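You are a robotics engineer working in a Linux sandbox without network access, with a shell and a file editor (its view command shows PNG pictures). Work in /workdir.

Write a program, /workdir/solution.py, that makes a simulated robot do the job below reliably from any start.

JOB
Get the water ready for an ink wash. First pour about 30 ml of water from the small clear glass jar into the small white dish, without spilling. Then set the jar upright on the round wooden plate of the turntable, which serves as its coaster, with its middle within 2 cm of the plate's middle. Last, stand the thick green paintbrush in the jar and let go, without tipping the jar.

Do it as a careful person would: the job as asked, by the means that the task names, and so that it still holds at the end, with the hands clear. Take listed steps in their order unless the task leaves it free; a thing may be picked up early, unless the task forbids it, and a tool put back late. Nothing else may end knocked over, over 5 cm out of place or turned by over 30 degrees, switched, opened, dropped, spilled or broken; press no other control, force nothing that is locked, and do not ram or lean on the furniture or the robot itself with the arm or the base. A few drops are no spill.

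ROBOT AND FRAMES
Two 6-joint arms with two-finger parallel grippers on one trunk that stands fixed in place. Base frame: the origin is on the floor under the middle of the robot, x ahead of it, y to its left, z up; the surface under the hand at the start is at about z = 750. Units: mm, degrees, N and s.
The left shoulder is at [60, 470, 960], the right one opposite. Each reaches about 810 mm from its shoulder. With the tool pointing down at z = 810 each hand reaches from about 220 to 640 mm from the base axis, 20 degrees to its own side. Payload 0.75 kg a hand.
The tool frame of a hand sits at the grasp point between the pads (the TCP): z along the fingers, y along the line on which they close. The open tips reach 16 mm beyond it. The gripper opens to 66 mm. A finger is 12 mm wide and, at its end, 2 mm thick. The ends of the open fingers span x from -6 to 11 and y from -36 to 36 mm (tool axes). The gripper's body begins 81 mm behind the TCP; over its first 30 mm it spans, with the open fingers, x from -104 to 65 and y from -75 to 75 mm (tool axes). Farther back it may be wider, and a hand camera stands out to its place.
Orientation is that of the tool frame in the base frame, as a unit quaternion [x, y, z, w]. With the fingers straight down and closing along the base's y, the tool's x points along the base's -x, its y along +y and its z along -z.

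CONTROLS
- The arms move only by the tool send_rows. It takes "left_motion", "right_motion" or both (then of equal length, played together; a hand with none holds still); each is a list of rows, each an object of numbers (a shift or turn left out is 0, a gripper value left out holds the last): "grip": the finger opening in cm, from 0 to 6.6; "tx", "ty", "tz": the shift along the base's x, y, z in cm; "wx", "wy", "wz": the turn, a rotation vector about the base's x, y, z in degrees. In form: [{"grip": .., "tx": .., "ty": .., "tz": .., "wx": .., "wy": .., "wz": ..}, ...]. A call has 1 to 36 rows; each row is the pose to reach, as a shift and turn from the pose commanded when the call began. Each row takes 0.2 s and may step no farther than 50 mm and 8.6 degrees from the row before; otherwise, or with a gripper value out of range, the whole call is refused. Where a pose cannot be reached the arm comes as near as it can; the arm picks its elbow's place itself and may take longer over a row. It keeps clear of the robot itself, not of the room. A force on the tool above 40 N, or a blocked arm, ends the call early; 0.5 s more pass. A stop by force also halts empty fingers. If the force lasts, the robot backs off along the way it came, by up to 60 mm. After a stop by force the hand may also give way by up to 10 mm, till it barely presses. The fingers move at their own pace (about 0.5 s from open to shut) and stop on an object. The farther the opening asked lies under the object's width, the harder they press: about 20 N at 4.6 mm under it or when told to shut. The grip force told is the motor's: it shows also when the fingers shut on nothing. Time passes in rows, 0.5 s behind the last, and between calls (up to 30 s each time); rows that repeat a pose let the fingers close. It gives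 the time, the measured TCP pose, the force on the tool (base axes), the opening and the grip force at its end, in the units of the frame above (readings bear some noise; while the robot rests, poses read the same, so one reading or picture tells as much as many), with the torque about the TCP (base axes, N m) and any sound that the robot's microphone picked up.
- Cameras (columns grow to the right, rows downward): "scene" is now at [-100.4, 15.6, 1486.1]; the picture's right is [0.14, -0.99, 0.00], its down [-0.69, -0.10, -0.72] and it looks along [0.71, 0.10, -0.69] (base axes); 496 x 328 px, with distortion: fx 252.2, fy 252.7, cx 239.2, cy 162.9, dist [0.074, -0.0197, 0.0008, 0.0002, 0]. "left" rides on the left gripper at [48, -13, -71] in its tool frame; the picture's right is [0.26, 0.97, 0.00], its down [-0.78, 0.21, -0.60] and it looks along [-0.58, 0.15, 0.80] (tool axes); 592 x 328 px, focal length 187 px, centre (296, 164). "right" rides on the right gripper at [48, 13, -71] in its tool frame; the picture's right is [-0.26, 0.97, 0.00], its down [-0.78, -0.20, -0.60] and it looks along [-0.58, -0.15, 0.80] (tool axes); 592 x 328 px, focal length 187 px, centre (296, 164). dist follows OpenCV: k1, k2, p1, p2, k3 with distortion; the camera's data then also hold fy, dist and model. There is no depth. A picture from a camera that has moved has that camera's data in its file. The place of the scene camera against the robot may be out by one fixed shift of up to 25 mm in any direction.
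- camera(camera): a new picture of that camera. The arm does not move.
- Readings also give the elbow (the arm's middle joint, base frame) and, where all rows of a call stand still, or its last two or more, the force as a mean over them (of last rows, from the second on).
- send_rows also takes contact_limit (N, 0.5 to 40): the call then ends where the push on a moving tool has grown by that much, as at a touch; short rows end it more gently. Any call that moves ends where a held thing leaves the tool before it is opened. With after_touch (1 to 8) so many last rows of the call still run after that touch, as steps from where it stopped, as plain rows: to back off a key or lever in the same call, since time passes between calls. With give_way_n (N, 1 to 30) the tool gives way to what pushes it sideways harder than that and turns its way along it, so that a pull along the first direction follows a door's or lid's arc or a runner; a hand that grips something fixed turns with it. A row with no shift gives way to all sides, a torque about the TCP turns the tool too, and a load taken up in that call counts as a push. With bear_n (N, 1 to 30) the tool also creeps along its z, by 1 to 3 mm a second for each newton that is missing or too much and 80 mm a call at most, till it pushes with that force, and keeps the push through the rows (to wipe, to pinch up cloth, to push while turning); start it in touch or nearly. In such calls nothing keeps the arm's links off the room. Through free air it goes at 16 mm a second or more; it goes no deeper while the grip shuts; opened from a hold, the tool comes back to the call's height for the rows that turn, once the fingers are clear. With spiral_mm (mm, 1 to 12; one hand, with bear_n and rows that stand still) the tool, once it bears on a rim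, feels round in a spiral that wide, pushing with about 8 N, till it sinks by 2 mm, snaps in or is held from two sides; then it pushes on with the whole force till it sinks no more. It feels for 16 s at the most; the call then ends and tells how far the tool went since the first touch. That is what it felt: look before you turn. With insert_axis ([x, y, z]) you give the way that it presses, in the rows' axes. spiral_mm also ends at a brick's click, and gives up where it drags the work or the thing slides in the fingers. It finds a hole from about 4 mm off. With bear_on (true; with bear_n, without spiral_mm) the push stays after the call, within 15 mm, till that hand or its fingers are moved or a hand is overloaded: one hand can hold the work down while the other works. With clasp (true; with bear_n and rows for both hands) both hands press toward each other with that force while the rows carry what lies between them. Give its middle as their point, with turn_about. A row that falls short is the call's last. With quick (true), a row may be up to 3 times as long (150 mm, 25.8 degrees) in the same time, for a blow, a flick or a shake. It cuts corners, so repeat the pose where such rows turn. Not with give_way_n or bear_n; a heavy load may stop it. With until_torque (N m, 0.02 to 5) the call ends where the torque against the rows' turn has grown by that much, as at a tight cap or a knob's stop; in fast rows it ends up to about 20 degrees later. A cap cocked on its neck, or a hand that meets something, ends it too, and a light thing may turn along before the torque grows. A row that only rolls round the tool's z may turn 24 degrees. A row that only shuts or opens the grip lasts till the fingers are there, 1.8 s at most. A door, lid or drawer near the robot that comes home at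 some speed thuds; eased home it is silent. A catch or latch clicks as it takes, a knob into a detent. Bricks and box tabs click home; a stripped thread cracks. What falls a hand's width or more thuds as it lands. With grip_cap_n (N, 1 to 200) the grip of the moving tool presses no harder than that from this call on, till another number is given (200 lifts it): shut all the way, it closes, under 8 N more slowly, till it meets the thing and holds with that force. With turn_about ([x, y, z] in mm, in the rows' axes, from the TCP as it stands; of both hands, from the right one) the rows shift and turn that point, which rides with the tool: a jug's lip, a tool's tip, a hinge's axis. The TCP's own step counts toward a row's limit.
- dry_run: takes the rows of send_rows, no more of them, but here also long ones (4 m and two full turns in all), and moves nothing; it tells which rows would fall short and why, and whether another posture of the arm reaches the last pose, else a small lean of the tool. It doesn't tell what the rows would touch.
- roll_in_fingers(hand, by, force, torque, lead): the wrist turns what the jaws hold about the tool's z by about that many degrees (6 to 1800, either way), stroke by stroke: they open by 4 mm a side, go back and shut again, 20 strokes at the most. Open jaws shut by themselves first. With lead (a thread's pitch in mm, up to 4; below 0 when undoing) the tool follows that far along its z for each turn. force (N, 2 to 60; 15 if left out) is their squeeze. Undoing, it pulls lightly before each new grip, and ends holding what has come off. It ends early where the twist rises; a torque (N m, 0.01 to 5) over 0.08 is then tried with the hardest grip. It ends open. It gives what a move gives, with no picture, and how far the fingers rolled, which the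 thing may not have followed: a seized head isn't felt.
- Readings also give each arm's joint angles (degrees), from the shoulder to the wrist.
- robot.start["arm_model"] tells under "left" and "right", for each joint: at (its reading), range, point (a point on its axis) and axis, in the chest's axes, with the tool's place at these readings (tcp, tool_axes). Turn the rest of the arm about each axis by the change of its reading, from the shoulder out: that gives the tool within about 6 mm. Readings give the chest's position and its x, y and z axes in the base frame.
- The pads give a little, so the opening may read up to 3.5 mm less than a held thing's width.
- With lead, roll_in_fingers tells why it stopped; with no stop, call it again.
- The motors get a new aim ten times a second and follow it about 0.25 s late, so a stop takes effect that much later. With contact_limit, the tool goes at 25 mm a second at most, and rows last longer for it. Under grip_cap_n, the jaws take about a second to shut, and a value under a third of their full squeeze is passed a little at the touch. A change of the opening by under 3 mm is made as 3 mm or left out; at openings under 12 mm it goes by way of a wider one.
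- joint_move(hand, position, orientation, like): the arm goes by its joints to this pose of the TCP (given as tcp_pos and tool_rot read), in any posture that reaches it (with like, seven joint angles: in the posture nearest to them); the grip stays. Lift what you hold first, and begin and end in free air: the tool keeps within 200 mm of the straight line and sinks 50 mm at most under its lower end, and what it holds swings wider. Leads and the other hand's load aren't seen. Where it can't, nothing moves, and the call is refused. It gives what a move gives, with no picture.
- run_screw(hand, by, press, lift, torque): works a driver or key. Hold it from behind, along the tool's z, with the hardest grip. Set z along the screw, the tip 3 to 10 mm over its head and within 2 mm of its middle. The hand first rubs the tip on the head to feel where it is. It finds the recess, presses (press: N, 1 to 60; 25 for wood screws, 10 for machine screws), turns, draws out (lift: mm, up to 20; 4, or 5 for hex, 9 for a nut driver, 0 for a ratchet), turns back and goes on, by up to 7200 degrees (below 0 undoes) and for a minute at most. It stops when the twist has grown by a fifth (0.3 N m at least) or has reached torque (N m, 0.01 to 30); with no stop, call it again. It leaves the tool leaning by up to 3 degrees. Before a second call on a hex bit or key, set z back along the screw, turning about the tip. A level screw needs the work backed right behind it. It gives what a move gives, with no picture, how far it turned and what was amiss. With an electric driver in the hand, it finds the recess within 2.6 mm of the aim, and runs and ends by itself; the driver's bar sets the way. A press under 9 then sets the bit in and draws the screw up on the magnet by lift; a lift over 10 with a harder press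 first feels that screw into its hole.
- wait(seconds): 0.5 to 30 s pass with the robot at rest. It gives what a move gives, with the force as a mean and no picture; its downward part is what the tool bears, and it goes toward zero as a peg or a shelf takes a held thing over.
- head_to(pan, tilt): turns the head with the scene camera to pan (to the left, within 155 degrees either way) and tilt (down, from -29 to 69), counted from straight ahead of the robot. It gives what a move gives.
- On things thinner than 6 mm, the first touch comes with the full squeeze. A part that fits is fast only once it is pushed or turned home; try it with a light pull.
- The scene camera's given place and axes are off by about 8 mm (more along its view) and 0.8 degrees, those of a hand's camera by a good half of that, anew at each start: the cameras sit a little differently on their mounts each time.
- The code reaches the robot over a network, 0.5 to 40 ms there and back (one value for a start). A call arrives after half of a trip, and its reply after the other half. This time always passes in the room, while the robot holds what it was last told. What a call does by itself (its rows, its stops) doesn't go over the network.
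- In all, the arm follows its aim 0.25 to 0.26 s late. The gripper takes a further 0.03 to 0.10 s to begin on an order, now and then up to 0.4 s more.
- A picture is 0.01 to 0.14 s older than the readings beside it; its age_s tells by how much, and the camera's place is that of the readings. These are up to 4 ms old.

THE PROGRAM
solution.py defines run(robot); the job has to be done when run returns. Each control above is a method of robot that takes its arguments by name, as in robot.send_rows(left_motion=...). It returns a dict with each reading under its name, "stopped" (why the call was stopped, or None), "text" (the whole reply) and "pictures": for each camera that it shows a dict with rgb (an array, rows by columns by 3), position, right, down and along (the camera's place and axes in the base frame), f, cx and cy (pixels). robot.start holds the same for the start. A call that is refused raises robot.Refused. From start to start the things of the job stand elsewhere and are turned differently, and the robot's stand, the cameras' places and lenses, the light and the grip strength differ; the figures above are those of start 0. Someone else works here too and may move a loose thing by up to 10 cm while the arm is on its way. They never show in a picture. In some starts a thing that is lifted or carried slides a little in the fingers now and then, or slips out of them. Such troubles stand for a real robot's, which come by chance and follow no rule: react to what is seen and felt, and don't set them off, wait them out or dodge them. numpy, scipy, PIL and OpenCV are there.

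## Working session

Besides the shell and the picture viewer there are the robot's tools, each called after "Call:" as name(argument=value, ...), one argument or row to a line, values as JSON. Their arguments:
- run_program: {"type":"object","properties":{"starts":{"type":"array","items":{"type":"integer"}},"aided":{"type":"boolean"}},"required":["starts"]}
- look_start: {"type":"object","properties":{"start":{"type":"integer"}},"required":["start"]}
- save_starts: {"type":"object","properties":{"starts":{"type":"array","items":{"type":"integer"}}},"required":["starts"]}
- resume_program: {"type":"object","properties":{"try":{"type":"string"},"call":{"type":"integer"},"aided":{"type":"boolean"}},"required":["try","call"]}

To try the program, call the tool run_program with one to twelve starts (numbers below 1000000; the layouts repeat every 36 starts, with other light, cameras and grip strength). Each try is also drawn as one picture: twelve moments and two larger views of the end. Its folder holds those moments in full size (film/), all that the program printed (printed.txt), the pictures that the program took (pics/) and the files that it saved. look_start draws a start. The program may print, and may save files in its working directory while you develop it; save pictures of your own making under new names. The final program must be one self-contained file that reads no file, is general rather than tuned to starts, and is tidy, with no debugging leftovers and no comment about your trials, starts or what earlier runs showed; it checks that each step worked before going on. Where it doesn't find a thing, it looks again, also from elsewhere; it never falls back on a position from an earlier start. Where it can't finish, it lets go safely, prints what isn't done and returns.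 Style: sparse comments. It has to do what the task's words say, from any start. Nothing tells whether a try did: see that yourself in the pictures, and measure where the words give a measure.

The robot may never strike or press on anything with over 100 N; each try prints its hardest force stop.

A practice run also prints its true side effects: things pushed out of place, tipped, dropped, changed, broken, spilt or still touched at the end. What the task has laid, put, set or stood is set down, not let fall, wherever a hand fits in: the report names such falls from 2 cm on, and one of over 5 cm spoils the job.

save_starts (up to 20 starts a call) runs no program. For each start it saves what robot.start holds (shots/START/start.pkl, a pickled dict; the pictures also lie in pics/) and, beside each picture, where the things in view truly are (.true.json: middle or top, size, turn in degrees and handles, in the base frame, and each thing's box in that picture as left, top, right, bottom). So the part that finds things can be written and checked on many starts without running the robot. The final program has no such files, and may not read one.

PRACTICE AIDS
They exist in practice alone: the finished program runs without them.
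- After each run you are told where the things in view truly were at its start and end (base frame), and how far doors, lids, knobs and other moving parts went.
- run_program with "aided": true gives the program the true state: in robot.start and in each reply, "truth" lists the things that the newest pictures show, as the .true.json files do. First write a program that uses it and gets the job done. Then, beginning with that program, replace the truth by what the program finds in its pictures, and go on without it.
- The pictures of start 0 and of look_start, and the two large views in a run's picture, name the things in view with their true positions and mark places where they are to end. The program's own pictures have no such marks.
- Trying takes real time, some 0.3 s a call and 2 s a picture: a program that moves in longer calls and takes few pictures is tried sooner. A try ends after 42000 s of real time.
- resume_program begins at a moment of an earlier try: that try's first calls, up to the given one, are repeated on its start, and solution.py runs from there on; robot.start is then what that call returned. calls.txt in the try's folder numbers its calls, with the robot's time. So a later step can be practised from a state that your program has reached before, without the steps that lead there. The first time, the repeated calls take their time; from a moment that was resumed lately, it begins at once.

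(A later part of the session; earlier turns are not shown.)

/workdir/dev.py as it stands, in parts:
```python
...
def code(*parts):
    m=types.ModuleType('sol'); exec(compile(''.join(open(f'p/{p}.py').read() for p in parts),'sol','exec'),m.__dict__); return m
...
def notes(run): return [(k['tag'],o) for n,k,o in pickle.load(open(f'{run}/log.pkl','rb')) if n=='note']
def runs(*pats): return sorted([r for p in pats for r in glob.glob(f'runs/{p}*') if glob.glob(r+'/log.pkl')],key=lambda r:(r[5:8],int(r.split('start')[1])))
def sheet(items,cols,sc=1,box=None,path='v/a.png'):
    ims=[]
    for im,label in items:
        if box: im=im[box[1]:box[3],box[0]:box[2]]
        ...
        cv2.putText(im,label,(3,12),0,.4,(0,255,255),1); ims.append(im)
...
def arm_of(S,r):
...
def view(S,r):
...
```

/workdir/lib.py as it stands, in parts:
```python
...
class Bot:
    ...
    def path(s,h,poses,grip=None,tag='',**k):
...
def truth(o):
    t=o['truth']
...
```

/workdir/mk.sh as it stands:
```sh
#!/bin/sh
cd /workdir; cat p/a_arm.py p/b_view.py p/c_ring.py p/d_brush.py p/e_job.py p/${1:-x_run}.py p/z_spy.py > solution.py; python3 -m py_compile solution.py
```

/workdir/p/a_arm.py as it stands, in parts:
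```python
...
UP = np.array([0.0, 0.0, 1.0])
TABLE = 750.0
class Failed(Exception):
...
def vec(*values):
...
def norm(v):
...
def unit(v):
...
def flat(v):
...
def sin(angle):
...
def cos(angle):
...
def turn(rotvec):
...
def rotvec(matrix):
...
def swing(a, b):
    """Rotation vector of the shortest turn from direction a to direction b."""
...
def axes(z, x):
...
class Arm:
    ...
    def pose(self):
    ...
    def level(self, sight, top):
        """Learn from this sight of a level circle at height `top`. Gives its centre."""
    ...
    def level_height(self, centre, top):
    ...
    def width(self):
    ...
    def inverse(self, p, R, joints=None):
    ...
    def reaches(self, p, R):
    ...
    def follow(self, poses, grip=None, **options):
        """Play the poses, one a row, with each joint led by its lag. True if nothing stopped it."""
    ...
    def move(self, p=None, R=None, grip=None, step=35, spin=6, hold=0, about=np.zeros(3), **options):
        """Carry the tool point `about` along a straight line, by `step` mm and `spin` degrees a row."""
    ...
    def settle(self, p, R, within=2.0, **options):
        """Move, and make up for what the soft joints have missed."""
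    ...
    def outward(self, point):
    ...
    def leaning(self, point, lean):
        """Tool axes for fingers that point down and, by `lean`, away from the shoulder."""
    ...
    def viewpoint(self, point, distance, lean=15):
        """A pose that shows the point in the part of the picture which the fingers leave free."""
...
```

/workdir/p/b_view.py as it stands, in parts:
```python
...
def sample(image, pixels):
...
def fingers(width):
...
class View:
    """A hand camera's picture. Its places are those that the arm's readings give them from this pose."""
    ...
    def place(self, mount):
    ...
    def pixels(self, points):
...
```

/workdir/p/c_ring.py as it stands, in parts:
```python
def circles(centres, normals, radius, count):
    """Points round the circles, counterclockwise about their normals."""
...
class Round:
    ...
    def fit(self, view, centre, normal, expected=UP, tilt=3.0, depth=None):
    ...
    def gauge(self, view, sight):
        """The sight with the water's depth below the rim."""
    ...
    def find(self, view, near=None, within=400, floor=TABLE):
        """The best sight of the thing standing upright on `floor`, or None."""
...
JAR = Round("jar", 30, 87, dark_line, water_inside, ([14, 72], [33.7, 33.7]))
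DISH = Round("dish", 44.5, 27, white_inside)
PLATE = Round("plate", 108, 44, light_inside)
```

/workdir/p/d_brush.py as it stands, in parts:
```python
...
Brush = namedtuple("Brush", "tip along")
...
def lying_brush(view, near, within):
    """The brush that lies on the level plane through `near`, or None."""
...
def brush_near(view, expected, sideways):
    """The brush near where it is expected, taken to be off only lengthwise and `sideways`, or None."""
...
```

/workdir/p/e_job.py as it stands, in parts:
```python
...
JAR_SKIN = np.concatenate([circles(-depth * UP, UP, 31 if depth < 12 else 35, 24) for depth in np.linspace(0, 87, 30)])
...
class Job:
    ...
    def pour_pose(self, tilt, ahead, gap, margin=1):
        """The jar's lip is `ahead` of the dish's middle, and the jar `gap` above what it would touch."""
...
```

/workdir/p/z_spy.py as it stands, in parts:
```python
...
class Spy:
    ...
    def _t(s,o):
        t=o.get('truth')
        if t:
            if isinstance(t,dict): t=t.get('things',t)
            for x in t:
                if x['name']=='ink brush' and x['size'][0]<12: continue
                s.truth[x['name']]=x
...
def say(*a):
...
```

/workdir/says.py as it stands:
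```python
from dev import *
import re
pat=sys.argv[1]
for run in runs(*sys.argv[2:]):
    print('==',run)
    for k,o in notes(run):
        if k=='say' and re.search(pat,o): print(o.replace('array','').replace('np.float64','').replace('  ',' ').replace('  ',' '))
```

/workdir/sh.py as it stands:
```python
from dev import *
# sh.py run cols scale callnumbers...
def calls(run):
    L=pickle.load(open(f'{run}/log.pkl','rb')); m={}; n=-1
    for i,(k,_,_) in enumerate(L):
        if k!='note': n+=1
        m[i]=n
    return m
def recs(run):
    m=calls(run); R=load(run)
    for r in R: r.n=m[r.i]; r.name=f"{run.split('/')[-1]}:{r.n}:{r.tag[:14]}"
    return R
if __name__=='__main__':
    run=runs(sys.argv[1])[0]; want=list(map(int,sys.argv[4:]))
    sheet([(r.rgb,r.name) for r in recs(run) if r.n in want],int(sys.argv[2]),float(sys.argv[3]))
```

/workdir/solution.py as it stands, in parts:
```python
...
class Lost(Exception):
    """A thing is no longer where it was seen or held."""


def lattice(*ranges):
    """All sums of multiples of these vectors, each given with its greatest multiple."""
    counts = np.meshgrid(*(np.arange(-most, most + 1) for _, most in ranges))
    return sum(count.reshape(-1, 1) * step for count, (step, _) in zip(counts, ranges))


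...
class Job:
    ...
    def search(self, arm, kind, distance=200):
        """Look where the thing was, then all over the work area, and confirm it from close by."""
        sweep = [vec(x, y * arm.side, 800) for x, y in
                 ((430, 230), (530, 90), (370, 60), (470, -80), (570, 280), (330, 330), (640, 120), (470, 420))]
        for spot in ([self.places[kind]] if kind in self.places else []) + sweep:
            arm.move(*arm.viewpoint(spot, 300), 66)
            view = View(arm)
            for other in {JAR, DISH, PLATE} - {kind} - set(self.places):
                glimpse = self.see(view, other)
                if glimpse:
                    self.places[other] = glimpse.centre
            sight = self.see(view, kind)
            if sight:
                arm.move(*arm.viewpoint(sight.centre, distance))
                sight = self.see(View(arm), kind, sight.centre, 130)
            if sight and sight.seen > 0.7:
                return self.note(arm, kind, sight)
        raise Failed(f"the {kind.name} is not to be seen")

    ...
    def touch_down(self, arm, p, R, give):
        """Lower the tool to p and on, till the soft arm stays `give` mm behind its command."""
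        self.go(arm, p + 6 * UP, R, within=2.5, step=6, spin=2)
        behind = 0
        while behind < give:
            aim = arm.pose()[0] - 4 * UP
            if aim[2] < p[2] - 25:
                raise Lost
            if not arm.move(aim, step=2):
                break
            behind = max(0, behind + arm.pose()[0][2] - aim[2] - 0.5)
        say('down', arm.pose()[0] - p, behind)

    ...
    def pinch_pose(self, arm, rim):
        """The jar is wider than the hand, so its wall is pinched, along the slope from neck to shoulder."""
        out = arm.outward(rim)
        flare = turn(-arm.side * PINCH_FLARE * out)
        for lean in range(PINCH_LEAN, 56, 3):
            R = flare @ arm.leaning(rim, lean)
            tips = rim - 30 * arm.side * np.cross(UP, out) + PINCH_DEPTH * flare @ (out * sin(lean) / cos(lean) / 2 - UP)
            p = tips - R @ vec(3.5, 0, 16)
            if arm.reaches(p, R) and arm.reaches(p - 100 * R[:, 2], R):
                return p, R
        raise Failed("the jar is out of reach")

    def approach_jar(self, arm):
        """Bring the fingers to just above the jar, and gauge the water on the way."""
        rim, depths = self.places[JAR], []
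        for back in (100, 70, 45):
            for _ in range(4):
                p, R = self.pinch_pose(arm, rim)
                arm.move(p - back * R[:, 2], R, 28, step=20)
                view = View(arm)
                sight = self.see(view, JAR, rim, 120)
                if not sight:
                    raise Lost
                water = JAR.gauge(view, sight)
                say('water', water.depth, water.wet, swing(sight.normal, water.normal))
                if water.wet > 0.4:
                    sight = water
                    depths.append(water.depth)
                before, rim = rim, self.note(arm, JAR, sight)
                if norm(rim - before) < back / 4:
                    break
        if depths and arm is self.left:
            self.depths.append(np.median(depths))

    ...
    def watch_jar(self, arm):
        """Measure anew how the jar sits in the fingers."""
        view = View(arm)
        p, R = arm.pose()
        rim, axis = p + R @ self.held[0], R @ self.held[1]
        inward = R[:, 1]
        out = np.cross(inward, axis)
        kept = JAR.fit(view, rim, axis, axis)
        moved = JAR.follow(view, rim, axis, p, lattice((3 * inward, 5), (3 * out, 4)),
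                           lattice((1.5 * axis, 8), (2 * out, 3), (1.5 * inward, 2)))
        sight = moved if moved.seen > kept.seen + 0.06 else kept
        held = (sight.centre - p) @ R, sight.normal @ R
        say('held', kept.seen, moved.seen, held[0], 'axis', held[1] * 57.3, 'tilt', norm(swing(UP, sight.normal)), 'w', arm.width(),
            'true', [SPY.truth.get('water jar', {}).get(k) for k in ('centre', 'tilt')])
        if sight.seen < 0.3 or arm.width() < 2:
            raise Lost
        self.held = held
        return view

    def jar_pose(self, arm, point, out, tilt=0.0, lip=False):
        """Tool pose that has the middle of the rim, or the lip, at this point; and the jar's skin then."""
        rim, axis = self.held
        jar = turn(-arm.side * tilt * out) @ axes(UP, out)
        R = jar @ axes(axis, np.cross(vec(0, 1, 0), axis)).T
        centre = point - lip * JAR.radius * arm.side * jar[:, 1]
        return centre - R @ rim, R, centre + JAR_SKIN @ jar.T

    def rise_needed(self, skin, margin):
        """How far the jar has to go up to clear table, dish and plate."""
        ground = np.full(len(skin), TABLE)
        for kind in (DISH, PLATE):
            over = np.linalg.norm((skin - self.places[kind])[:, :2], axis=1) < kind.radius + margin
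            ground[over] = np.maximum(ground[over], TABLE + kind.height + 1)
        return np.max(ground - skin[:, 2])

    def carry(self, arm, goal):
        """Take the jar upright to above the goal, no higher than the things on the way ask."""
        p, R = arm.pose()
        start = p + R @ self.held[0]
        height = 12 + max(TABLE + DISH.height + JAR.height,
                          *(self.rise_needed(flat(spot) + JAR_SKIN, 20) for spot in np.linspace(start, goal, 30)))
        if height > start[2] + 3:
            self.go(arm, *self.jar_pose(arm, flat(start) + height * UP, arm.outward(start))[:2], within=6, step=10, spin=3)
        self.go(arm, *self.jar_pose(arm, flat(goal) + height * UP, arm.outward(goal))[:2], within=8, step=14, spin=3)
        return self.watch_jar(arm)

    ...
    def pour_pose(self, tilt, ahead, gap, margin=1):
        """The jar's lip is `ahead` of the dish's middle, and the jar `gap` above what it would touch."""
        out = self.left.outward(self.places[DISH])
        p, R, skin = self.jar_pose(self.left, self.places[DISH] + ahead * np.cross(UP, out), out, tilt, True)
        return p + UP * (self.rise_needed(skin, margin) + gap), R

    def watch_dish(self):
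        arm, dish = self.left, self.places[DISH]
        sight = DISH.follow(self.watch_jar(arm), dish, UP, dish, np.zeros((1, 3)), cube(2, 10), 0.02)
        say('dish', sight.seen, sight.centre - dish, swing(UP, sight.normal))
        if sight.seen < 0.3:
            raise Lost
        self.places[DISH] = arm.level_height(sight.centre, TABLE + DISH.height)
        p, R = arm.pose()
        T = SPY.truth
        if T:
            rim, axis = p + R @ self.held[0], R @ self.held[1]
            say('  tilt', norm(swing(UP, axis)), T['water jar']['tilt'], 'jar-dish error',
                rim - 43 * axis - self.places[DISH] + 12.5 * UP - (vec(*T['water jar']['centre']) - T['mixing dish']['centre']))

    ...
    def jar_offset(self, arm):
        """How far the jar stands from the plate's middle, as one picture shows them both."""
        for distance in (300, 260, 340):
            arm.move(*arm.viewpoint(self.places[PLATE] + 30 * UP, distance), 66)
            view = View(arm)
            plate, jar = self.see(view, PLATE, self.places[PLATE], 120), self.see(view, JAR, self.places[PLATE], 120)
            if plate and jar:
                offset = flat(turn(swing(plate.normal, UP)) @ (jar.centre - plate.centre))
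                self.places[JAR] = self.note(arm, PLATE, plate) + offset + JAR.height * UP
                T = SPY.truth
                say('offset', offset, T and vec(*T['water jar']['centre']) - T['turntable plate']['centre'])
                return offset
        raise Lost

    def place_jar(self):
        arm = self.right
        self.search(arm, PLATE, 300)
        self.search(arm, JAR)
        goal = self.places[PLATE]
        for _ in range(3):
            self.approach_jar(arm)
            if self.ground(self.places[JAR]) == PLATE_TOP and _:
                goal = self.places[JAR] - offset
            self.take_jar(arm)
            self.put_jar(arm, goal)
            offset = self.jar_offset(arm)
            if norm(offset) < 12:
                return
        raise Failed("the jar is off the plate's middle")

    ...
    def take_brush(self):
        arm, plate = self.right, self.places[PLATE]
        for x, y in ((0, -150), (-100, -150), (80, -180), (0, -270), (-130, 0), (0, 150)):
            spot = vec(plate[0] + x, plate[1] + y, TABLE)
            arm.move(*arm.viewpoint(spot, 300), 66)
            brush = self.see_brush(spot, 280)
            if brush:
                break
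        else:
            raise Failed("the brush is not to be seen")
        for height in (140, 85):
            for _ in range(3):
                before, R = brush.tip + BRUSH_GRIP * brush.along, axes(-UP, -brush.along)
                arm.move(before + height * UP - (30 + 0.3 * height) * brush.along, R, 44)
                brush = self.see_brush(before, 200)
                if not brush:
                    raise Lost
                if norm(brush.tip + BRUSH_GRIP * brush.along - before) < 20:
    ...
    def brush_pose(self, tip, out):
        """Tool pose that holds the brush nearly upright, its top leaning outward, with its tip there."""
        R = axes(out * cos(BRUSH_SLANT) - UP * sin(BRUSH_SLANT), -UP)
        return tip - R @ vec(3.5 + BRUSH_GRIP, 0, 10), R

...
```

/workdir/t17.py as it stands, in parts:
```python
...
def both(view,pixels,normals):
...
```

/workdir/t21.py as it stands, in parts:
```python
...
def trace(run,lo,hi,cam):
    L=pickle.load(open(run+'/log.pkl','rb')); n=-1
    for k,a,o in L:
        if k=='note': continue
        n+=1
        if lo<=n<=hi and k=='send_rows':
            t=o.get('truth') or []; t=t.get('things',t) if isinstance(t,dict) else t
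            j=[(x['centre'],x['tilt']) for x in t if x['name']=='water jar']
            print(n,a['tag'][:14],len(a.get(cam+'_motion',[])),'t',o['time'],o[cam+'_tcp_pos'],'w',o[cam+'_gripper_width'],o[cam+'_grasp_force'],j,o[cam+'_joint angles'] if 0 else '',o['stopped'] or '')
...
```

View /workdir/v/a.png

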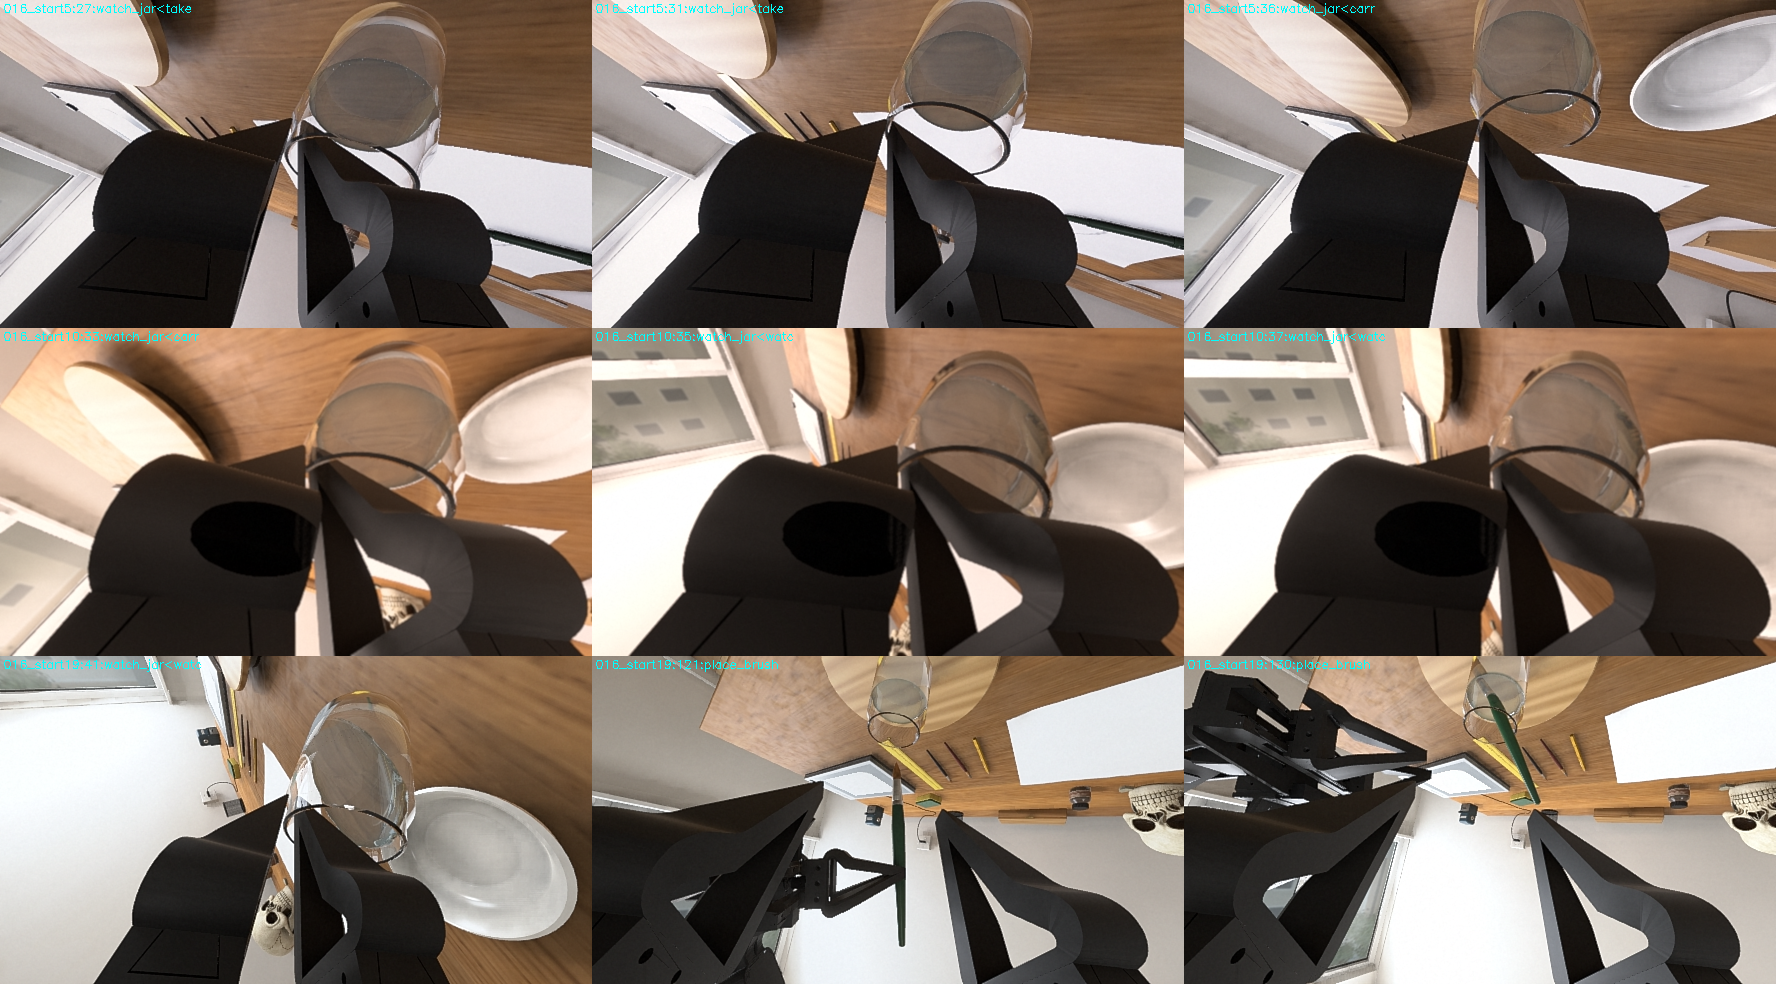

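```bash
cd /workdir && cat > t22.py <<'E'
from sh import *
import re
S=code('a_arm','b_view','c_ring','d_brush','e_job')
for run,n in (('runs/016_start10',33),('runs/016_start33',30),('runs/016_start19',35)):
    r=[r for r in recs(run) if r.n==n][0]; v=view(S,r); a=v.arm
    o=[o for k,o in notes(run) if o.startswith(f'[{n}] held')][0]
    h=[np.array([float(x) for x in m.split()]) for m in re.findall(r'\[([-\d. ]+)\]',o)[1:3]]
    j=S.Job.__new__(S.Job); j.left=a; j.held=(h[0],h[1]/np.linalg.norm(h[1]))
    j.places={S.DISH:np.array(r.T['mixing dish']['centre'])+[0,0,12.],S.PLATE:np.array(r.T['turntable plate']['centre'])+[0,0,6.]}
    print(run,a.mounts[0][:3])
    for gap in (6,20,35):
      row=[]
      for tilt in (15,25,35,45):
        for ahead in (-40,-25,-10,5):
            v.tcp,v.tool=j.pour_pose(tilt,ahead,gap,15 if gap>6 else 1); v.place(a.mounts[0])
            m=v.free.copy(); skin=v.tcp+v.tool@j.held[0]+S.JAR_SKIN@S.axes(v.tool@j.held[1],np.array([1.,.1,0])).T
            cv2.fillConvexPoly(m,cv2.convexHull(np.int32(v.pixels(skin))),0)
            row.append('%3d'%(100*(S.sample(m,v.pixels(S.circles(j.places[S.DISH],S.UP,44.5,96)))>.5).mean()))
        row.append('|')
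      print(gap,' '.join(row))
# brush path
r=recs('runs/016_start33')[0]; r.cam='right'; a=arm_of(S,r)
for px,py in ((420,-150),(420,-50),(520,-50),(520,-100),(470,-150)):
  for dz in (30,):
    jar=S.vec(px,py,882); out=S.turn(dz*S.UP)@a.outward(jar); R1=S.axes(out*S.cos(10)-S.UP*S.sin(10),-S.UP)
    P=[(S.vec(px+30,py-150,770),S.axes(-S.UP,S.vec(-1,0,0))),(S.vec(px+30,py-150,900),R1),(S.vec(px+30,py-150,1040),R1),(jar+[0,0,160],R1),(jar+[0,0,40],R1)]
    q=a.inverse(*P[0]); Q=[q]
    for (p0,R0),(p1,R_) in zip(P,P[1:]):
        for t in np.linspace(0,1,20): q=a.inverse(p0+(p1-p0)*t,S.turn(S.rotvec(R_@R0.T)*t)@R0,q); Q.append(q)
    Q=np.array(Q); print(px,py,Q.min(0),Q.max(0),np.abs(np.diff(Q,axis=0)).max())
E
python3 t22.py
```

```text
runs/016_start10 [-7.6 -2.9  3.3]
6  18  42  52  45 |  13  14  41  54 |  13  13  15  31 |  14  12  13  16 |
20  44  47  53  46 |  15  41  44  55 |  14  15  27  43 |  18  13  16  20 |
35  47  55  54  48 |  18  45  46  56 |  16  17  43  45 |  20  16  18  26 |
runs/016_start33 [ 1.  -0.9 -4.9]
6  41  65  57  51 |  38  39  66  57 |  35  35  40  65 |  23  31  34  43 |
20  62  66  59  54 |  45  60  68  60 |  47  44  59  68 |  34  35  43  54 |
35  68  69  61  56 |  62  66  71  64 |  55  60  65  66 |  41  50  58  65 |
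runs/016_start19 [ 9.5  1.  -3.2]
6  73  66  58  52 |  69  71  65  57 |  65  71  69  65 |  61  53  63  68 |
20  79  68  60  55 |  76  80  69  61 |  80  77  80  69 |  66  68  83  78 |
35  82  70  63  58 |  83  88  75  65 |  79  89  89  76 |  72  81  91  89 |
420 -150 [  -2.9    3.6  102.     0.    18.3 -154. ] [ 24.1  32.6 131.3 123.4  73.9  23.5] 20.941106693997696
420 -50 [  12.2   10.7   88.1    0.    16.3 -148.6] [ 35.   39.6 123.4 122.   69.5  34.6] 24.281761509726515
520 -50 [  10.8   23.    56.3    0.    22.2 -138.4] [ 30.1  55.5 103.1 117.7  68.3  28.8] 18.279040993922543
520 -100 [   5.    19.6   66.3    0.    22.8 -142.1] [ 25.6  50.5 107.7 120.1  65.6  24.1] 17.76465996339126
470 -150 [  -1.9    9.7   88.9    0.    21.  -150.4] [ 22.2  39.2 121.6 123.   70.8  21. ] 18.915413002448766
```

```bash
cd /workdir && cat > p/e_job.py <<'E'

PLATE_TOP = TABLE + PLATE.height
# Points on the jar's outside, from the middle of its rim, with z along its axis.
JAR_SKIN = np.concatenate([circles(-depth * UP, UP, 31 if depth < 12 else 35, 24) for depth in np.linspace(0, 87, 30)])
ML_PER_MM, MOUTH = 3.57, 28.3
WANTED, ENOUGH = 30, 23
PINCH_LEAN, PINCH_FLARE, PINCH_DEPTH = 25, 15, 18
BRUSH_GRIP, BRUSH_SLANT = 125, 9
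POUR = dict(ahead=-15, gap=4, peak=9, shape=(0.4, 0.9, 1, 1, 1, 0.4))


class Lost(Exception):
    """A thing is no longer where it was seen or held."""


def lattice(*ranges):
    """All sums of multiples of these vectors, each given with its greatest multiple."""
    counts = np.meshgrid(*(np.arange(-most, most + 1) for _, most in ranges))
    return sum(count.reshape(-1, 1) * step for count, (step, _) in zip(counts, ranges))


def cube(step, most):
    return lattice(*((step * axis, most) for axis in np.eye(3)))


def apart(a, b):
    return norm(flat(a - b))


# How the jar sits in a hand: the middle of its rim and its axis in tool axes, the fingers' opening, how well it showed.
Hold = namedtuple("Hold", "arm rim axis width seen")


class Job:
    def __init__(self, robot):
        readings = dict(robot.start)
        self.left, self.right = Arm(robot, "left", readings), Arm(robot, "right", readings)
        self.places = {}
        self.hold = None
        self.has_brush = False
        self.depth = None
        self.dips = 0

    # Looking

    def park(self, arm):
        p, spot = arm.pose()[0], vec(300, 400 * arm.side, 1060)
        if p[2] < 960:
            arm.move(vec(*p[:2], 970))
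        arm.move(spot, arm.leaning(spot, 15), 66)

    def ground(self, point):
        return PLATE_TOP if PLATE in self.places and apart(point, self.places[PLATE]) < PLATE.radius else TABLE

    def see(self, view, kind, near=None, within=400):
        floors = (TABLE, PLATE_TOP) if kind is JAR else (TABLE,)
        sights = filter(None, (kind.find(view, near, within, floor) for floor in floors))
        sight = max(sights, key=lambda s: s.seen, default=None)
        say('see', kind.name, view.arm.name, sight and (sight.centre, swing(UP, sight.normal)[:2], round(sight.seen, 2)))
        return sight

    def note(self, arm, kind, sight):
        self.places[kind] = arm.level(sight, (self.ground(sight.centre) if kind is JAR else TABLE) + kind.height)
        return self.places[kind]

    def search(self, arm, kind, distance=200):
        """Look where the thing was, then all over the work area, and confirm it from close by."""
        sweep = [vec(x, y * arm.side, 800) for x, y in
                 ((430, 230), (530, 90), (370, 60), (470, -80), (570, 280), (330, 330), (640, 120), (470, 420))]
        for spot in ([self.places[kind]] if kind in self.places else []) + sweep:
            arm.move(*arm.viewpoint(spot, 300), 66)
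            view = View(arm)
            for other in {JAR, DISH, PLATE} - {kind} - set(self.places):
                glimpse = self.see(view, other)
                if glimpse:
                    self.places[other] = glimpse.centre
            sight = self.see(view, kind)
            if sight:
                arm.move(*arm.viewpoint(sight.centre, distance))
                view = View(arm)
                sight = self.see(view, kind, sight.centre, 130)
            if sight and sight.seen > 0.7:
                self.note(arm, kind, sight)
                return view, sight
        raise Failed(f"the {kind.name} is not to be seen")

    # Moving with care

    def go(self, arm, p, R, **options):
        for _ in range(2):
            if arm.settle(p, R, **options):
                return
            if arm.width() < 1.5:
                break
        raise Lost

    def touch_down(self, arm, p, R, give):
        """Lower the tool to p and on, till the soft arm stays `give` mm behind its command."""
        self.go(arm, p + 6 * UP, R, within=2.5, step=6, spin=2)
        behind = 0
        while behind < give:
            aim = arm.pose()[0] - 4 * UP
            if aim[2] < p[2] - 25:
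                raise Lost
            if not arm.move(aim, step=2):
                break
            behind = max(0, behind + arm.pose()[0][2] - aim[2] - 0.5)
        say('down', arm.pose()[0] - p, behind)

    def release(self, arm, opening=28):
        self.hold, self.has_brush = None, False
        arm.move(grip=opening, hold=2)
        p, R = arm.pose()
        arm.move(p - 70 * R[:, 2], step=10)

    # The jar

    def pinch_pose(self, arm, rim):
        """The jar is wider than the hand, so its wall is pinched, along the slope from neck to shoulder."""
        out = arm.outward(rim)
        flare = turn(-arm.side * PINCH_FLARE * out)
        for lean in range(PINCH_LEAN, 56, 3):
            R = flare @ arm.leaning(rim, lean)
            tips = rim - 30 * arm.side * np.cross(UP, out) + PINCH_DEPTH * flare @ (out * sin(lean) / cos(lean) / 2 - UP)
            p = tips - R @ vec(3.5, 0, 16)
            if arm.reaches(p, R) and arm.reaches(p - 100 * R[:, 2], R):
                return p, R
        raise Failed("the jar is out of reach")

    def approach_jar(self, arm):
        """Bring the fingers to just above the jar, and gauge the water on the way."""
        rim, depths = self.places[JAR], []
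        for back in (100, 70, 45):
            for _ in range(4):
                p, R = self.pinch_pose(arm, rim)
                arm.move(p - back * R[:, 2], R, 28, step=20)
                view = View(arm)
                sight = self.see(view, JAR, rim, 120)
                if not sight:
                    raise Lost
                water = JAR.gauge(view, sight)
                say('water', water.depth, water.wet, swing(sight.normal, water.normal))
                if water.wet > 0.5:
                    sight = water
                    depths.append(water.depth)
                before, rim = rim, self.note(arm, JAR, sight)
                if norm(rim - before) < back / 4:
                    break
        return depths

    def take_jar(self, arm):
        rim = self.places[JAR]
        for _ in range(3):
            p, R = self.pinch_pose(arm, rim)
            arm.move(p, R, step=8)
            sight = JAR.follow(View(arm), rim, UP, rim, np.zeros((1, 3)), cube(1.2, 10))
            if sight.seen < 0.4:
                raise Lost
            rim = sight.centre
            miss = self.pinch_pose(arm, rim)[0] - arm.pose()[0]
            say('in', sight.seen, miss, swing(UP, sight.normal), arm.lift[2], arm.offsets)
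            if abs(miss @ R[:, 1]) < 4 and norm(miss) < 5 and abs(miss[2]) < 2:
                break
        p, R = arm.pose()
        self.hold = Hold(arm, (rim - p) @ R, UP @ R, 0, 1)
        arm.move(grip=0, hold=4)
        self.watch_jar()
        self.go(arm, arm.pose()[0] + 14 * UP, None, within=6, step=5)
        self.watch_jar()
        self.check_grip(-1)

    def rim(self):
        p, R = self.hold.arm.pose()
        return p + R @ self.hold.rim

    def watch_jar(self):
        """Measure anew how the jar sits in the fingers."""
        arm = self.hold.arm
        if arm.width() < 1.5:
            raise Lost
        view, (p, R) = View(arm), arm.pose()
        rim, axis, inward = self.rim(), R @ self.hold.axis, R[:, 1]
        sight = JAR.fit(view, rim, axis, axis)
        if sight.seen < 0.85 * self.hold.seen or abs(arm.width() - self.hold.width) > 0.25:
            out = np.cross(inward, axis)
            turns = lattice((4 * inward, 4), (3.5 * out, 4)) - 7 * arm.side * unit(flat(R[:, 2])) * -1
            shifts = lattice((1.7 * axis, 8), (2.2 * out, 3), (1.5 * inward, 1)) - 8 * axis
            slid = JAR.follow(view, rim, axis, p, turns, shifts)
            sight = slid if slid.seen > sight.seen + 0.05 else sight
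        say('held', sight.seen, (sight.centre - p) @ R, 'axis', sight.normal @ R * 57.3, 'tilt', norm(swing(UP, sight.normal)), 'w', arm.width(),
            'true', [SPY.truth.get('water jar', {}).get(k) for k in ('centre', 'tilt')])
        if sight.seen < 0.28:
            raise Lost
        self.hold = Hold(arm, (sight.centre - p) @ R, sight.normal @ R, arm.width(), sight.seen)
        return view

    def check_grip(self, most):
        """The jar has to be taken anew once its rim has slid to `most` mm beyond the TCP."""
        if abs(self.hold.arm.width() - self.hold.width) > 0.15:
            self.watch_jar()
        if self.hold.rim[2] > most:
            say('slid too far')
            raise Lost

    def jar_pose(self, point, out, tilt=0.0, lip=False):
        """Tool pose that has the middle of the rim, or the lip, at this point; and the jar's skin then."""
        arm, rim, axis = self.hold[:3]
        jar = turn(-arm.side * tilt * out) @ axes(UP, out)
        R = jar @ axes(axis, np.cross(vec(0, 1, 0), axis)).T
        centre = point - lip * JAR.radius * arm.side * jar[:, 1]
        return centre - R @ rim, R, centre + JAR_SKIN @ jar.T

    def upright_pose(self, spot, height):
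        return self.jar_pose(vec(*spot[:2], height), self.hold.arm.outward(spot))[:2]

    def rise_needed(self, skin, margin):
        """How far the jar has to go up to clear table, dish and plate."""
        ground = np.full(len(skin), TABLE)
        for kind in (DISH, PLATE):
            over = np.linalg.norm((skin - self.places[kind])[:, :2], axis=1) < kind.radius + margin
            ground[over] = np.maximum(ground[over], TABLE + kind.height + 1)
        return np.max(ground - skin[:, 2])

    def carry(self, goal, most):
        """Take the jar upright to above the goal, no higher than the things on the way ask."""
        start = self.rim()
        height = 16 + max(self.rise_needed(flat(spot) + JAR_SKIN, 15) for spot in np.linspace(start, goal, 30))
        if apart(start, goal) > 30:
            height = max(height, TABLE + DISH.height + 10 + JAR.height)
        for spot in np.linspace(start, goal, int(apart(start, goal) / 120) + 2)[int(height < start[2] + 3):]:
            self.go(self.hold.arm, *self.upright_pose(spot, height), within=8, step=15, spin=3)
            self.check_grip(most)

    def put_jar(self, goal, most=6):
        arm = self.hold.arm
        self.carry(goal, most)
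        self.touch_down(arm, *self.upright_pose(goal, self.ground(goal) + JAR.height), 6)
        self.places[JAR] = self.rim()
        say('put', [SPY.truth.get('water jar', {}).get(k) for k in ('centre', 'tilt')])
        self.release(arm)

    def free_spot(self, near, room):
        """The place next to `near` where the jar stands well clear of the plate's edge, and `room` mm from the dish."""
        plate = self.places[PLATE]
        spots = near + lattice((vec(6, 0, 0), 40), (vec(0, 6, 0), 40))
        spots = [spot for spot in spots if apart(spot, self.places[DISH]) > room and not 55 < apart(spot, plate) < 165
                 and abs(spot[0] - plate[0]) < 112 and 340 < apart(spot, self.hold.arm.shoulder) < 660]
        return min(spots, key=lambda spot: apart(spot, near), default=near)

    # Pouring

    def pour_pose(self, tilt, ahead, gap, margin=1):
        """The jar's lip is `ahead` of the dish's middle, and the jar `gap` above what it would touch."""
        out = self.left.outward(self.places[DISH])
        p, R, skin = self.jar_pose(self.places[DISH] + ahead * np.cross(UP, out), out, tilt, True)
        return p + UP * (self.rise_needed(skin, margin) + gap), R

    def tilting(self, first, last):
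        return [self.pour_pose(tilt, np.interp(tilt, (0, 28, 44), (-75, 0, POUR['ahead'])), np.interp(tilt, (28, 46), (18, 8)), 12)
                for tilt in np.linspace(first, last, int(abs(last - first) / 2.5) + 2)]

    def watch_dish(self, reach):
        arm, dish = self.left, self.places[DISH]
        sight = DISH.follow(self.watch_jar(), dish, UP, dish, np.zeros((1, 3)), cube(2, reach // 2), 0.02)
        say('dish', sight.seen, sight.centre - dish)
        if sight.seen > 0.4:
            self.places[DISH] = arm.level_height(sight.centre, TABLE + DISH.height)
        p, R = arm.pose()
        T = SPY.truth
        if T:
            rim, axis = self.rim(), R @ self.hold.axis
            say('  tilt', norm(swing(UP, axis)), T['water jar']['tilt'], 'jar-dish error',
                rim - 43 * axis - self.places[DISH] + 12.5 * UP - (vec(*T['water jar']['centre']) - T['mixing dish']['centre']))
        self.check_grip(1)
        return sight.seen > 0.4

    def tilt(self):
        return norm(swing(UP, self.left.pose()[1] @ self.hold.axis))

    def tip(self, amount):
        arm, dish = self.left, self.places[DISH]
        brim = np.degrees(np.arctan2(self.depth, MOUTH))
        ahead, gap = POUR['ahead'], POUR['gap']
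        self.carry(dish - 105 * np.cross(UP, arm.outward(dish)), 1)
        try:
            arm.follow(self.tilting(0, 28))
            if not self.watch_dish(20):
                self.dish_moved = True
                raise Lost
            arm.follow(self.tilting(28, brim - 10))
            self.watch_dish(6)
            self.go(arm, *self.pour_pose(brim - 6, ahead, gap), step=4, spin=1.5)
            self.check_grip(1)
            say('ready', self.tilt(), SPY.truth.get('water jar'))
            tilts = [brim + POUR['peak'] * part for part in POUR['shape']] + [brim - 4]
            say('POUR', POUR, 'brim', brim, 'depth', self.depth)
            self.dips += 1
            if POUR['peak']:
                arm.follow([self.pour_pose(tilt, ahead, gap) for tilt in [brim - 2] + tilts] + self.tilting(brim - 10, 35))
                self.watch_jar()
        finally:
            if arm.width() > 1.5:
                arm.follow(self.tilting(min(self.tilt(), brim - 10), 0))

    def pour(self):
        arm = self.left
        if PLATE not in self.places:
            self.search(arm, PLATE, 300)
        while True:
            self.search(arm, DISH)
            if self.dips:
                break
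            self.search(arm, JAR)
            self.depth = np.median(self.approach_jar(arm))
            self.take_jar(arm)
            self.tip(WANTED)
            self.put_jar(self.free_spot(self.places[PLATE] + vec(-101, 134, 0), 110))
            print('depth', self.depth, np.array(self.approach_jar(arm)))
        for lean in (30, 45):
            arm.move(*arm.viewpoint(self.places[DISH], 170, lean), 66)
            View(arm)
        self.park(arm)

    # The jar on the plate

    def jar_offset(self, arm):
        """How far the jar stands from the plate's middle, as one picture shows them both."""
        for distance in (300, 260, 340):
            arm.move(*arm.viewpoint(self.places[PLATE] + 30 * UP, distance), 66)
            view = View(arm)
            plate, jar = self.see(view, PLATE, self.places[PLATE], 120), self.see(view, JAR, self.places[PLATE], 120)
            if plate and jar:
                offset = flat(turn(swing(plate.normal, UP)) @ (jar.centre - plate.centre))
                self.places[JAR] = self.note(arm, PLATE, plate) + offset + JAR.height * UP
                T = SPY.truth
                say('offset', offset, T and vec(*T['water jar']['centre']) - T['turntable plate']['centre'])
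                return offset
        raise Lost

    def place_jar(self):
        arm = self.right
        self.search(arm, PLATE, 300)
        self.search(arm, JAR)
        offset = None
        for _ in range(3):
            print('depth r', np.array(self.approach_jar(arm)))
            goal = self.places[PLATE] if offset is None else self.places[JAR] - offset
            self.take_jar(arm)
            self.put_jar(goal)
            offset = self.jar_offset(arm)
            if norm(offset) < 13:
                return
        raise Failed("the jar is off the plate's middle")

    # The brush

    def see_brush(self, near, within):
        view = View(self.right)
        brush = lying_brush(view, flat(near) + (self.ground(near) + 7) * UP, within)
        say('brush', brush and (brush.tip + 95 * brush.along, brush.along * 57.3), SPY.truth.get('ink brush', {}).get('centre'))
        return brush

    def take_brush(self):
        arm, plate = self.right, self.places[PLATE]
        for x, y in ((0, -150), (-100, -150), (80, -180), (0, -270), (-130, 0), (0, 150)):
            spot = vec(plate[0] + x, plate[1] + y, TABLE)
            arm.move(*arm.viewpoint(spot, 300), 66)
            brush = self.see_brush(spot, 280)
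            if brush:
                break
        else:
            raise Failed("the brush is not to be seen")
        for height in (140, 85):
            for _ in range(3):
                before, R = brush.tip + BRUSH_GRIP * brush.along, axes(-UP, -brush.along)
                arm.move(before + height * UP - (30 + 0.3 * height) * brush.along, R, 44)
                brush = self.see_brush(before, 200)
                if not brush:
                    raise Lost
                if norm(brush.tip + BRUSH_GRIP * brush.along - before) < 20:
                    break
        grip, across = brush.tip + BRUSH_GRIP * brush.along, np.cross(UP, brush.along)
        R = axes(sin(6) * across * np.sign(across @ (plate - grip)) - cos(6) * UP, -brush.along)
        for _ in range(3):
            p = flat(grip) + (self.ground(grip) + 1.5) * UP - R @ vec(3.5, 0, 16.5)
            arm.settle(p - 24 * R[:, 2], R, grip=27, step=15)
            seen = brush_near(View(arm), brush, across)
            if not seen:
                raise Lost
            miss = (seen.tip + seen.along * ((grip - seen.tip) @ seen.along) - grip) @ across
            say('aside', miss, seen.along * 57.3, arm.pose()[0] + 24 * R[:, 2] - p)
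            grip = grip + miss * across
            if abs(miss) < 3:
                break
        p = flat(grip) + (self.ground(grip) + 1.5) * UP - R @ vec(3.5, 0, 16.5)
        self.touch_down(arm, p, R, 3)
        arm.move(grip=0, hold=4)
        self.has_brush = True
        self.go(arm, arm.pose()[0] + 30 * UP, None, within=8, step=8)
        say('width', arm.width())
        if arm.width() < 4:
            raise Lost

    def brush_pose(self, tip, out):
        """Tool pose that holds the brush nearly upright, its top leaning outward, with its tip there."""
        R = axes(out * cos(BRUSH_SLANT) - UP * sin(BRUSH_SLANT), -UP)
        return tip - R @ vec(3.5 + BRUSH_GRIP, 0, 10), R

    def place_brush(self):
        arm, eye = self.right, self.left
        jar = self.places[JAR]
        # Turned aside from the forearm's line, where the wrist would lock.
        out = turn(35 * UP) @ arm.outward(jar)
        along = UP * cos(BRUSH_SLANT) + out * sin(BRUSH_SLANT)
        self.take_brush()
        beside = vec(*arm.pose()[0][:2], jar[2] + 35)
        self.go(arm, *self.brush_pose(beside, out), within=10, step=16, spin=5)
        self.go(arm, *self.brush_pose(jar + 35 * along, out), within=4, step=16, spin=4)
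        eye.move(*eye.viewpoint(jar + 30 * UP, 240, 45), 66)
        for _ in range(4):
            view = View(eye)
            sight = self.see(view, JAR, jar, 120)
            brush = brush_near(view, Brush(sight.centre + 25 * along, along), np.cross(along, np.cross(out, UP)))
            miss = sight.centre + 15 * brush.along - brush.tip
            T = SPY.truth
            say('hang', miss, swing(along, brush.along), [T.get('ink brush', {}).get(k) for k in ('centre', 'tilt', 'foot_top_z')], T.get('water jar', {}).get('centre'))
            if norm(miss) < 5:
                break
            self.go(arm, arm.pose()[0] + miss, None, step=8)
        self.go(arm, arm.pose()[0] + miss - (15 + 84) * brush.along, None, within=5, step=8)
        View(eye)
        say('low', [T.get('ink brush', {}).get(k) for k in ('centre', 'tilt', 'foot_top_z')])
        self.release(arm, 40)
        View(eye)
        say('end', [T.get('ink brush', {}).get(k) for k in ('centre', 'tilt', 'foot_top_z')])
        self.park(arm)
        self.park(eye)

    # When something has slipped or was moved

    def recover(self):
        say('RECOVER')
        print('recover at', len(SPY.log))
        if self.hold:
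            arm = self.hold.arm
            if arm.width() > 1.5:
                room, self.dish_moved = 185 if getattr(self, 'dish_moved', 0) else 100, False
                self.put_jar(self.free_spot(self.rim(), room), np.inf)
            else:
                self.places[JAR] = self.rim()
                self.release(arm)
        for arm in (self.left, self.right):
            p, R = arm.pose()
            if p[2] < 930:
                arm.move(p + (940 - p[2]) * UP, step=15)

    def attempt(self, step):
        for _ in range(6):
            try:
                return step()
            except Lost:
                self.recover()
        raise Failed("things kept slipping or moving")
E
sed -i 's/ - 7 \* arm.side \* unit(flat(R\[:, 2\])) \* -1/ + 7 * arm.side * arm.outward(rim)/' p/e_job.py
cat > p/x_run.py <<'E'

def run(robot):
    j=Job(robot)
    j.park(j.right)
    for s in (j.pour,j.place_jar,j.place_brush): j.attempt(s)
E
./mk.sh; cat > t23.py <<'E'
from sh import *
import re,time
S=code('a_arm','b_view','c_ring','d_brush','e_job')
S.say=lambda *a:print(*a[:6]); S.SPY=types.SimpleNamespace(truth={})
for run,n0,n1 in (('runs/016_start5',27,31),('runs/016_start19',81,85),('runs/016_start19',42,46),('runs/016_start10',33,35)):
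    r=[r for r in recs(run) if r.n==n1][0]; v=view(S,r); a=v.arm; a.picture=lambda:r.rgb
    o=[o for k,o in notes(run) if o.startswith(f'[{n0}] held')][0]
    h=[np.array([float(x) for x in m.split()]) for m in re.findall(r'\[([-\d. ]+)\]',o)[1:3]]
    j=S.Job.__new__(S.Job); j.hold=S.Hold(a,h[0],h[1]/np.linalg.norm(h[1]),5,.6); t=time.time(); j.watch_jar(); print(time.time()-t)
E
python3 t23.py
```

```text
held 0.8506944444444445 [ 2.8 30.  12.8] axis [-30.6 -13.1 -46.7] tilt
0.2456221580505371
held 0.6250000000000001 [ -0.8 -28.3   3.6] axis [-26.6   6.1 -50.4] tilt
0.23078536987304688
held 0.9137931034482759 [ 1.4 29.2  5.9] axis [-17.5  -0.3 -54.6] tilt
0.2718367576599121
held 0.5729166666666667 [-1.8 27.8 -4.4] axis [-23.3 -14.9 -50.2] tilt
0.22571063041687012
```

Call:
run_program(
  starts=[33,10],
  aided=true,
)

```text
start 33: the program ran to its end; ended at 158 s after 130 calls; force stops 0; side effects: none; picture: runs/017_start33/film.png
truly, at the start (base frame, mm): water jar middle [322.0, 125.0, 794.0], turned 87.0 degrees; mixing dish middle [431.0, 242.0, 765.0], turned -82.0 degrees; turntable top [420.0, -150.0, 795.0], turned -90.0 degrees; ink brush middle [420.0, -300.0, 756.0], turned -90.0 degrees; turntable plate middle [420.0, -150.0, 788.0], turned to -0.0 degrees (shut 0.0, open 360.0)
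truly, at the end (base frame, mm): water jar middle [418.0, -149.0, 839.0], turned 64.0 degrees; mixing dish middle [431.0, 242.0, 765.0], turned -82.0 degrees; turntable top [420.0, -150.0, 795.0], turned -94.0 degrees; ink brush middle [420.0, -300.0, 756.0], turned -90.0 degrees; turntable plate middle [420.0, -150.0, 788.0], turned to -4.0 degrees (shut 0.0, open 360.0); model turntable middle [420.0, -150.0, 765.0], turned -90.0 degrees; ruler middle [710.0, -305.0, 751.0], turned 2.0 degrees; pen cap middle [740.0, 334.0, 758.0], turned -173.0 degrees; ink brush middle [725.0, -234.0, 754.0], turned -95.0 degrees; drawing pen middle [747.0, 275.0, 756.0], turned -173.0 degrees; dip pen middle [715.0, -177.0, 754.0], turned 95.0 degrees; graphite pencil middle [716.0, -123.0, 754.0], turned -2.0 degrees; drawing sheet middle [750.0, 146.0, 750.0], its own corners [[602.0, 351.0, 750.0], [600.0, -60.0, 758.0], [898.0, -60.0, 754.0], [898.0, 360.0, 754.0]], 100% lying open
truly, parts that move: turntable plate turns from 0 (shut) to 360 (open) degrees: -0 at the start, -5.6 to -0 on the way, -4 at the end
depth 38.54097285459656 [47.4 46.3 46.6]
depth r [47.2 48.2 47.5]
recover at 162
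recover at 171
recover at 180
recover at 189
recover at 197
recover at 205
Traceback (most recent call last):
  File "solution.py", line 993, in run
    try: _run(s)
         ~~~~^^^
  File "solution.py", line 947, in run
    for s in (j.pour,j.place_jar,j.place_brush): j.attempt(s)
                                                 ~~~~~~~~~^^^
  File "solution.py", line 942, in attempt
    raise Failed("things kept slipping or moving")
<run_path>.Failed: things kept slipping or moving

start 10: the program ran to its end; ended at 239 s after 198 calls; force stops 0; side effects: none; picture: runs/017_start10/film.png
truly, at the start (base frame, mm): water jar middle [492.0, 65.0, 794.0], turned 95.0 degrees; mixing dish middle [506.0, 271.0, 765.0], turned -126.0 degrees; turntable top [470.0, -150.0, 795.0], turned -90.0 degrees; ink brush middle [470.0, -300.0, 756.0], turned -90.0 degrees; turntable plate middle [470.0, -150.0, 788.0], turned to -0.0 degrees (shut 0.0, open 360.0)
truly, at the end (base frame, mm): water jar middle [472.0, -160.0, 839.0], turned 75.0 degrees; mixing dish middle [506.0, 271.0, 765.0], turned -126.0 degrees; turntable top [470.0, -150.0, 795.0], turned -136.0 degrees; ink brush middle [479.0, -143.0, 880.0], turned -53.0 degrees; turntable plate middle [470.0, -150.0, 788.0], turned to -46.5 degrees (shut 0.0, open 360.0)
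truly, parts that move: turntable plate turns from 0 (shut) to 360 (open) degrees: -0 at the start, -46.5 to -0 on the way, -46.5 at the end
depth 38.209023471927296 [42.6 43.1 43.3]
depth r [43.8 44.7 45.5]
depth r [44.3 44.4 44.4]
recover at 185
depth r [43.8 44.  44.9]
recover at 253
```

```bash
cd /workdir; python3 says.py '^\S+ +(tilt|dish|ready|POUR|RECO|slid|offset|width|hang|low|end)' 017 | cut -c1-200; rm -f v/a.png; python3 - <<'E'
import sys; sys.path.insert(0,'/workdir')
from sh import *
it=[]
for run in runs('017'):
    R=recs(run); k=[i for i,r in enumerate(R) if r.tag.startswith('watch_jar<tip')]
    if k: it+=[(R[k[-1]].rgb,R[k[-1]].name)]
    it+=[(r.rgb,r.name) for r in R if r.tag.startswith('pour<')]
sheet(it,3,1)
E
```

```text
== runs/017_start10
[35] dish 0.51 [ 1.3 -4.1 3. ]
[35] tilt 25.82 27 jar-dish error [ 1.6 0.6 -2.5]
[37] dish 0.24 [-3.6 1.7 9.4]
[37] tilt 44.73 44 jar-dish error [-0.6 -0.5 -2.4]
[38] ready 47.86 {'name': 'water jar', 'centre': [479.0, 210.0, 813.0], 'size': [70.0, 70.0, 88.0], 'yaw': 122.0, 'tilt': 47, 'foot_top_z': [747.0, 879.0]}
[38] POUR {'ahead': -15, 'gap': 4, 'peak': 9, 'shape': (0.4, 0.9, 1, 1, 1, 0.4)} brim 53.47 depth 38.21
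[103] offset [14. -8.9 0. ] [ 10. -12. 51.]
[115] RECOVER
[153] offset [ 5. -7.3 0. ] [ 2. -10. 51.]
[159] RECOVER
[183] width 9.30
[187] hang [ -1.6 -5.3 -14.3] [-1.1 0.3 -0. ] [[476.0, -130.0, 1008.0], 10, [912.0, 1103.0]] [472.0, -160.0, 839.0]
[190] hang [-0.1 -0.5 0.1] [-1.2 0.4 -0. ] [[475.0, -136.0, 994.0], 10, [899.0, 1090.0]] [472.0, -160.0, 839.0]
[192] low [[466.0, -154.0, 897.0], 10, [802.0, 992.0]]
[195] end [[479.0, -143.0, 880.0], 31, [794.0, 967.0]]
== runs/017_start33
[31] dish 0.67 [-0.6 -5.2 -0.1]
[31] tilt 26.36 28 jar-dish error [ 1.9 0.7 -0.1]
[33] dish 0.61 [-0.4 -0.3 -0.8]
[33] tilt 43.67 45 jar-dish error [ 1.4 1.4 -0.8]
[34] ready 47.62 {'name': 'water jar', 'centre': [394.0, 183.0, 811.0], 'size': [70.0, 70.0, 88.0], 'yaw': 119.0, 'tilt': 49, 'foot_top_z': [745.0, 877.0]}
[34] POUR {'ahead': -15, 'gap': 4, 'peak': 9, 'shape': (0.4, 0.9, 1, 1, 1, 0.4)} brim 53.71 depth 38.54
[97] offset [0.2 3.9 0. ] [-2. 1. 51.]
[101] RECOVER
[107] RECOVER
[113] RECOVER
[119] RECOVER
[124] RECOVER
[129] RECOVER
```

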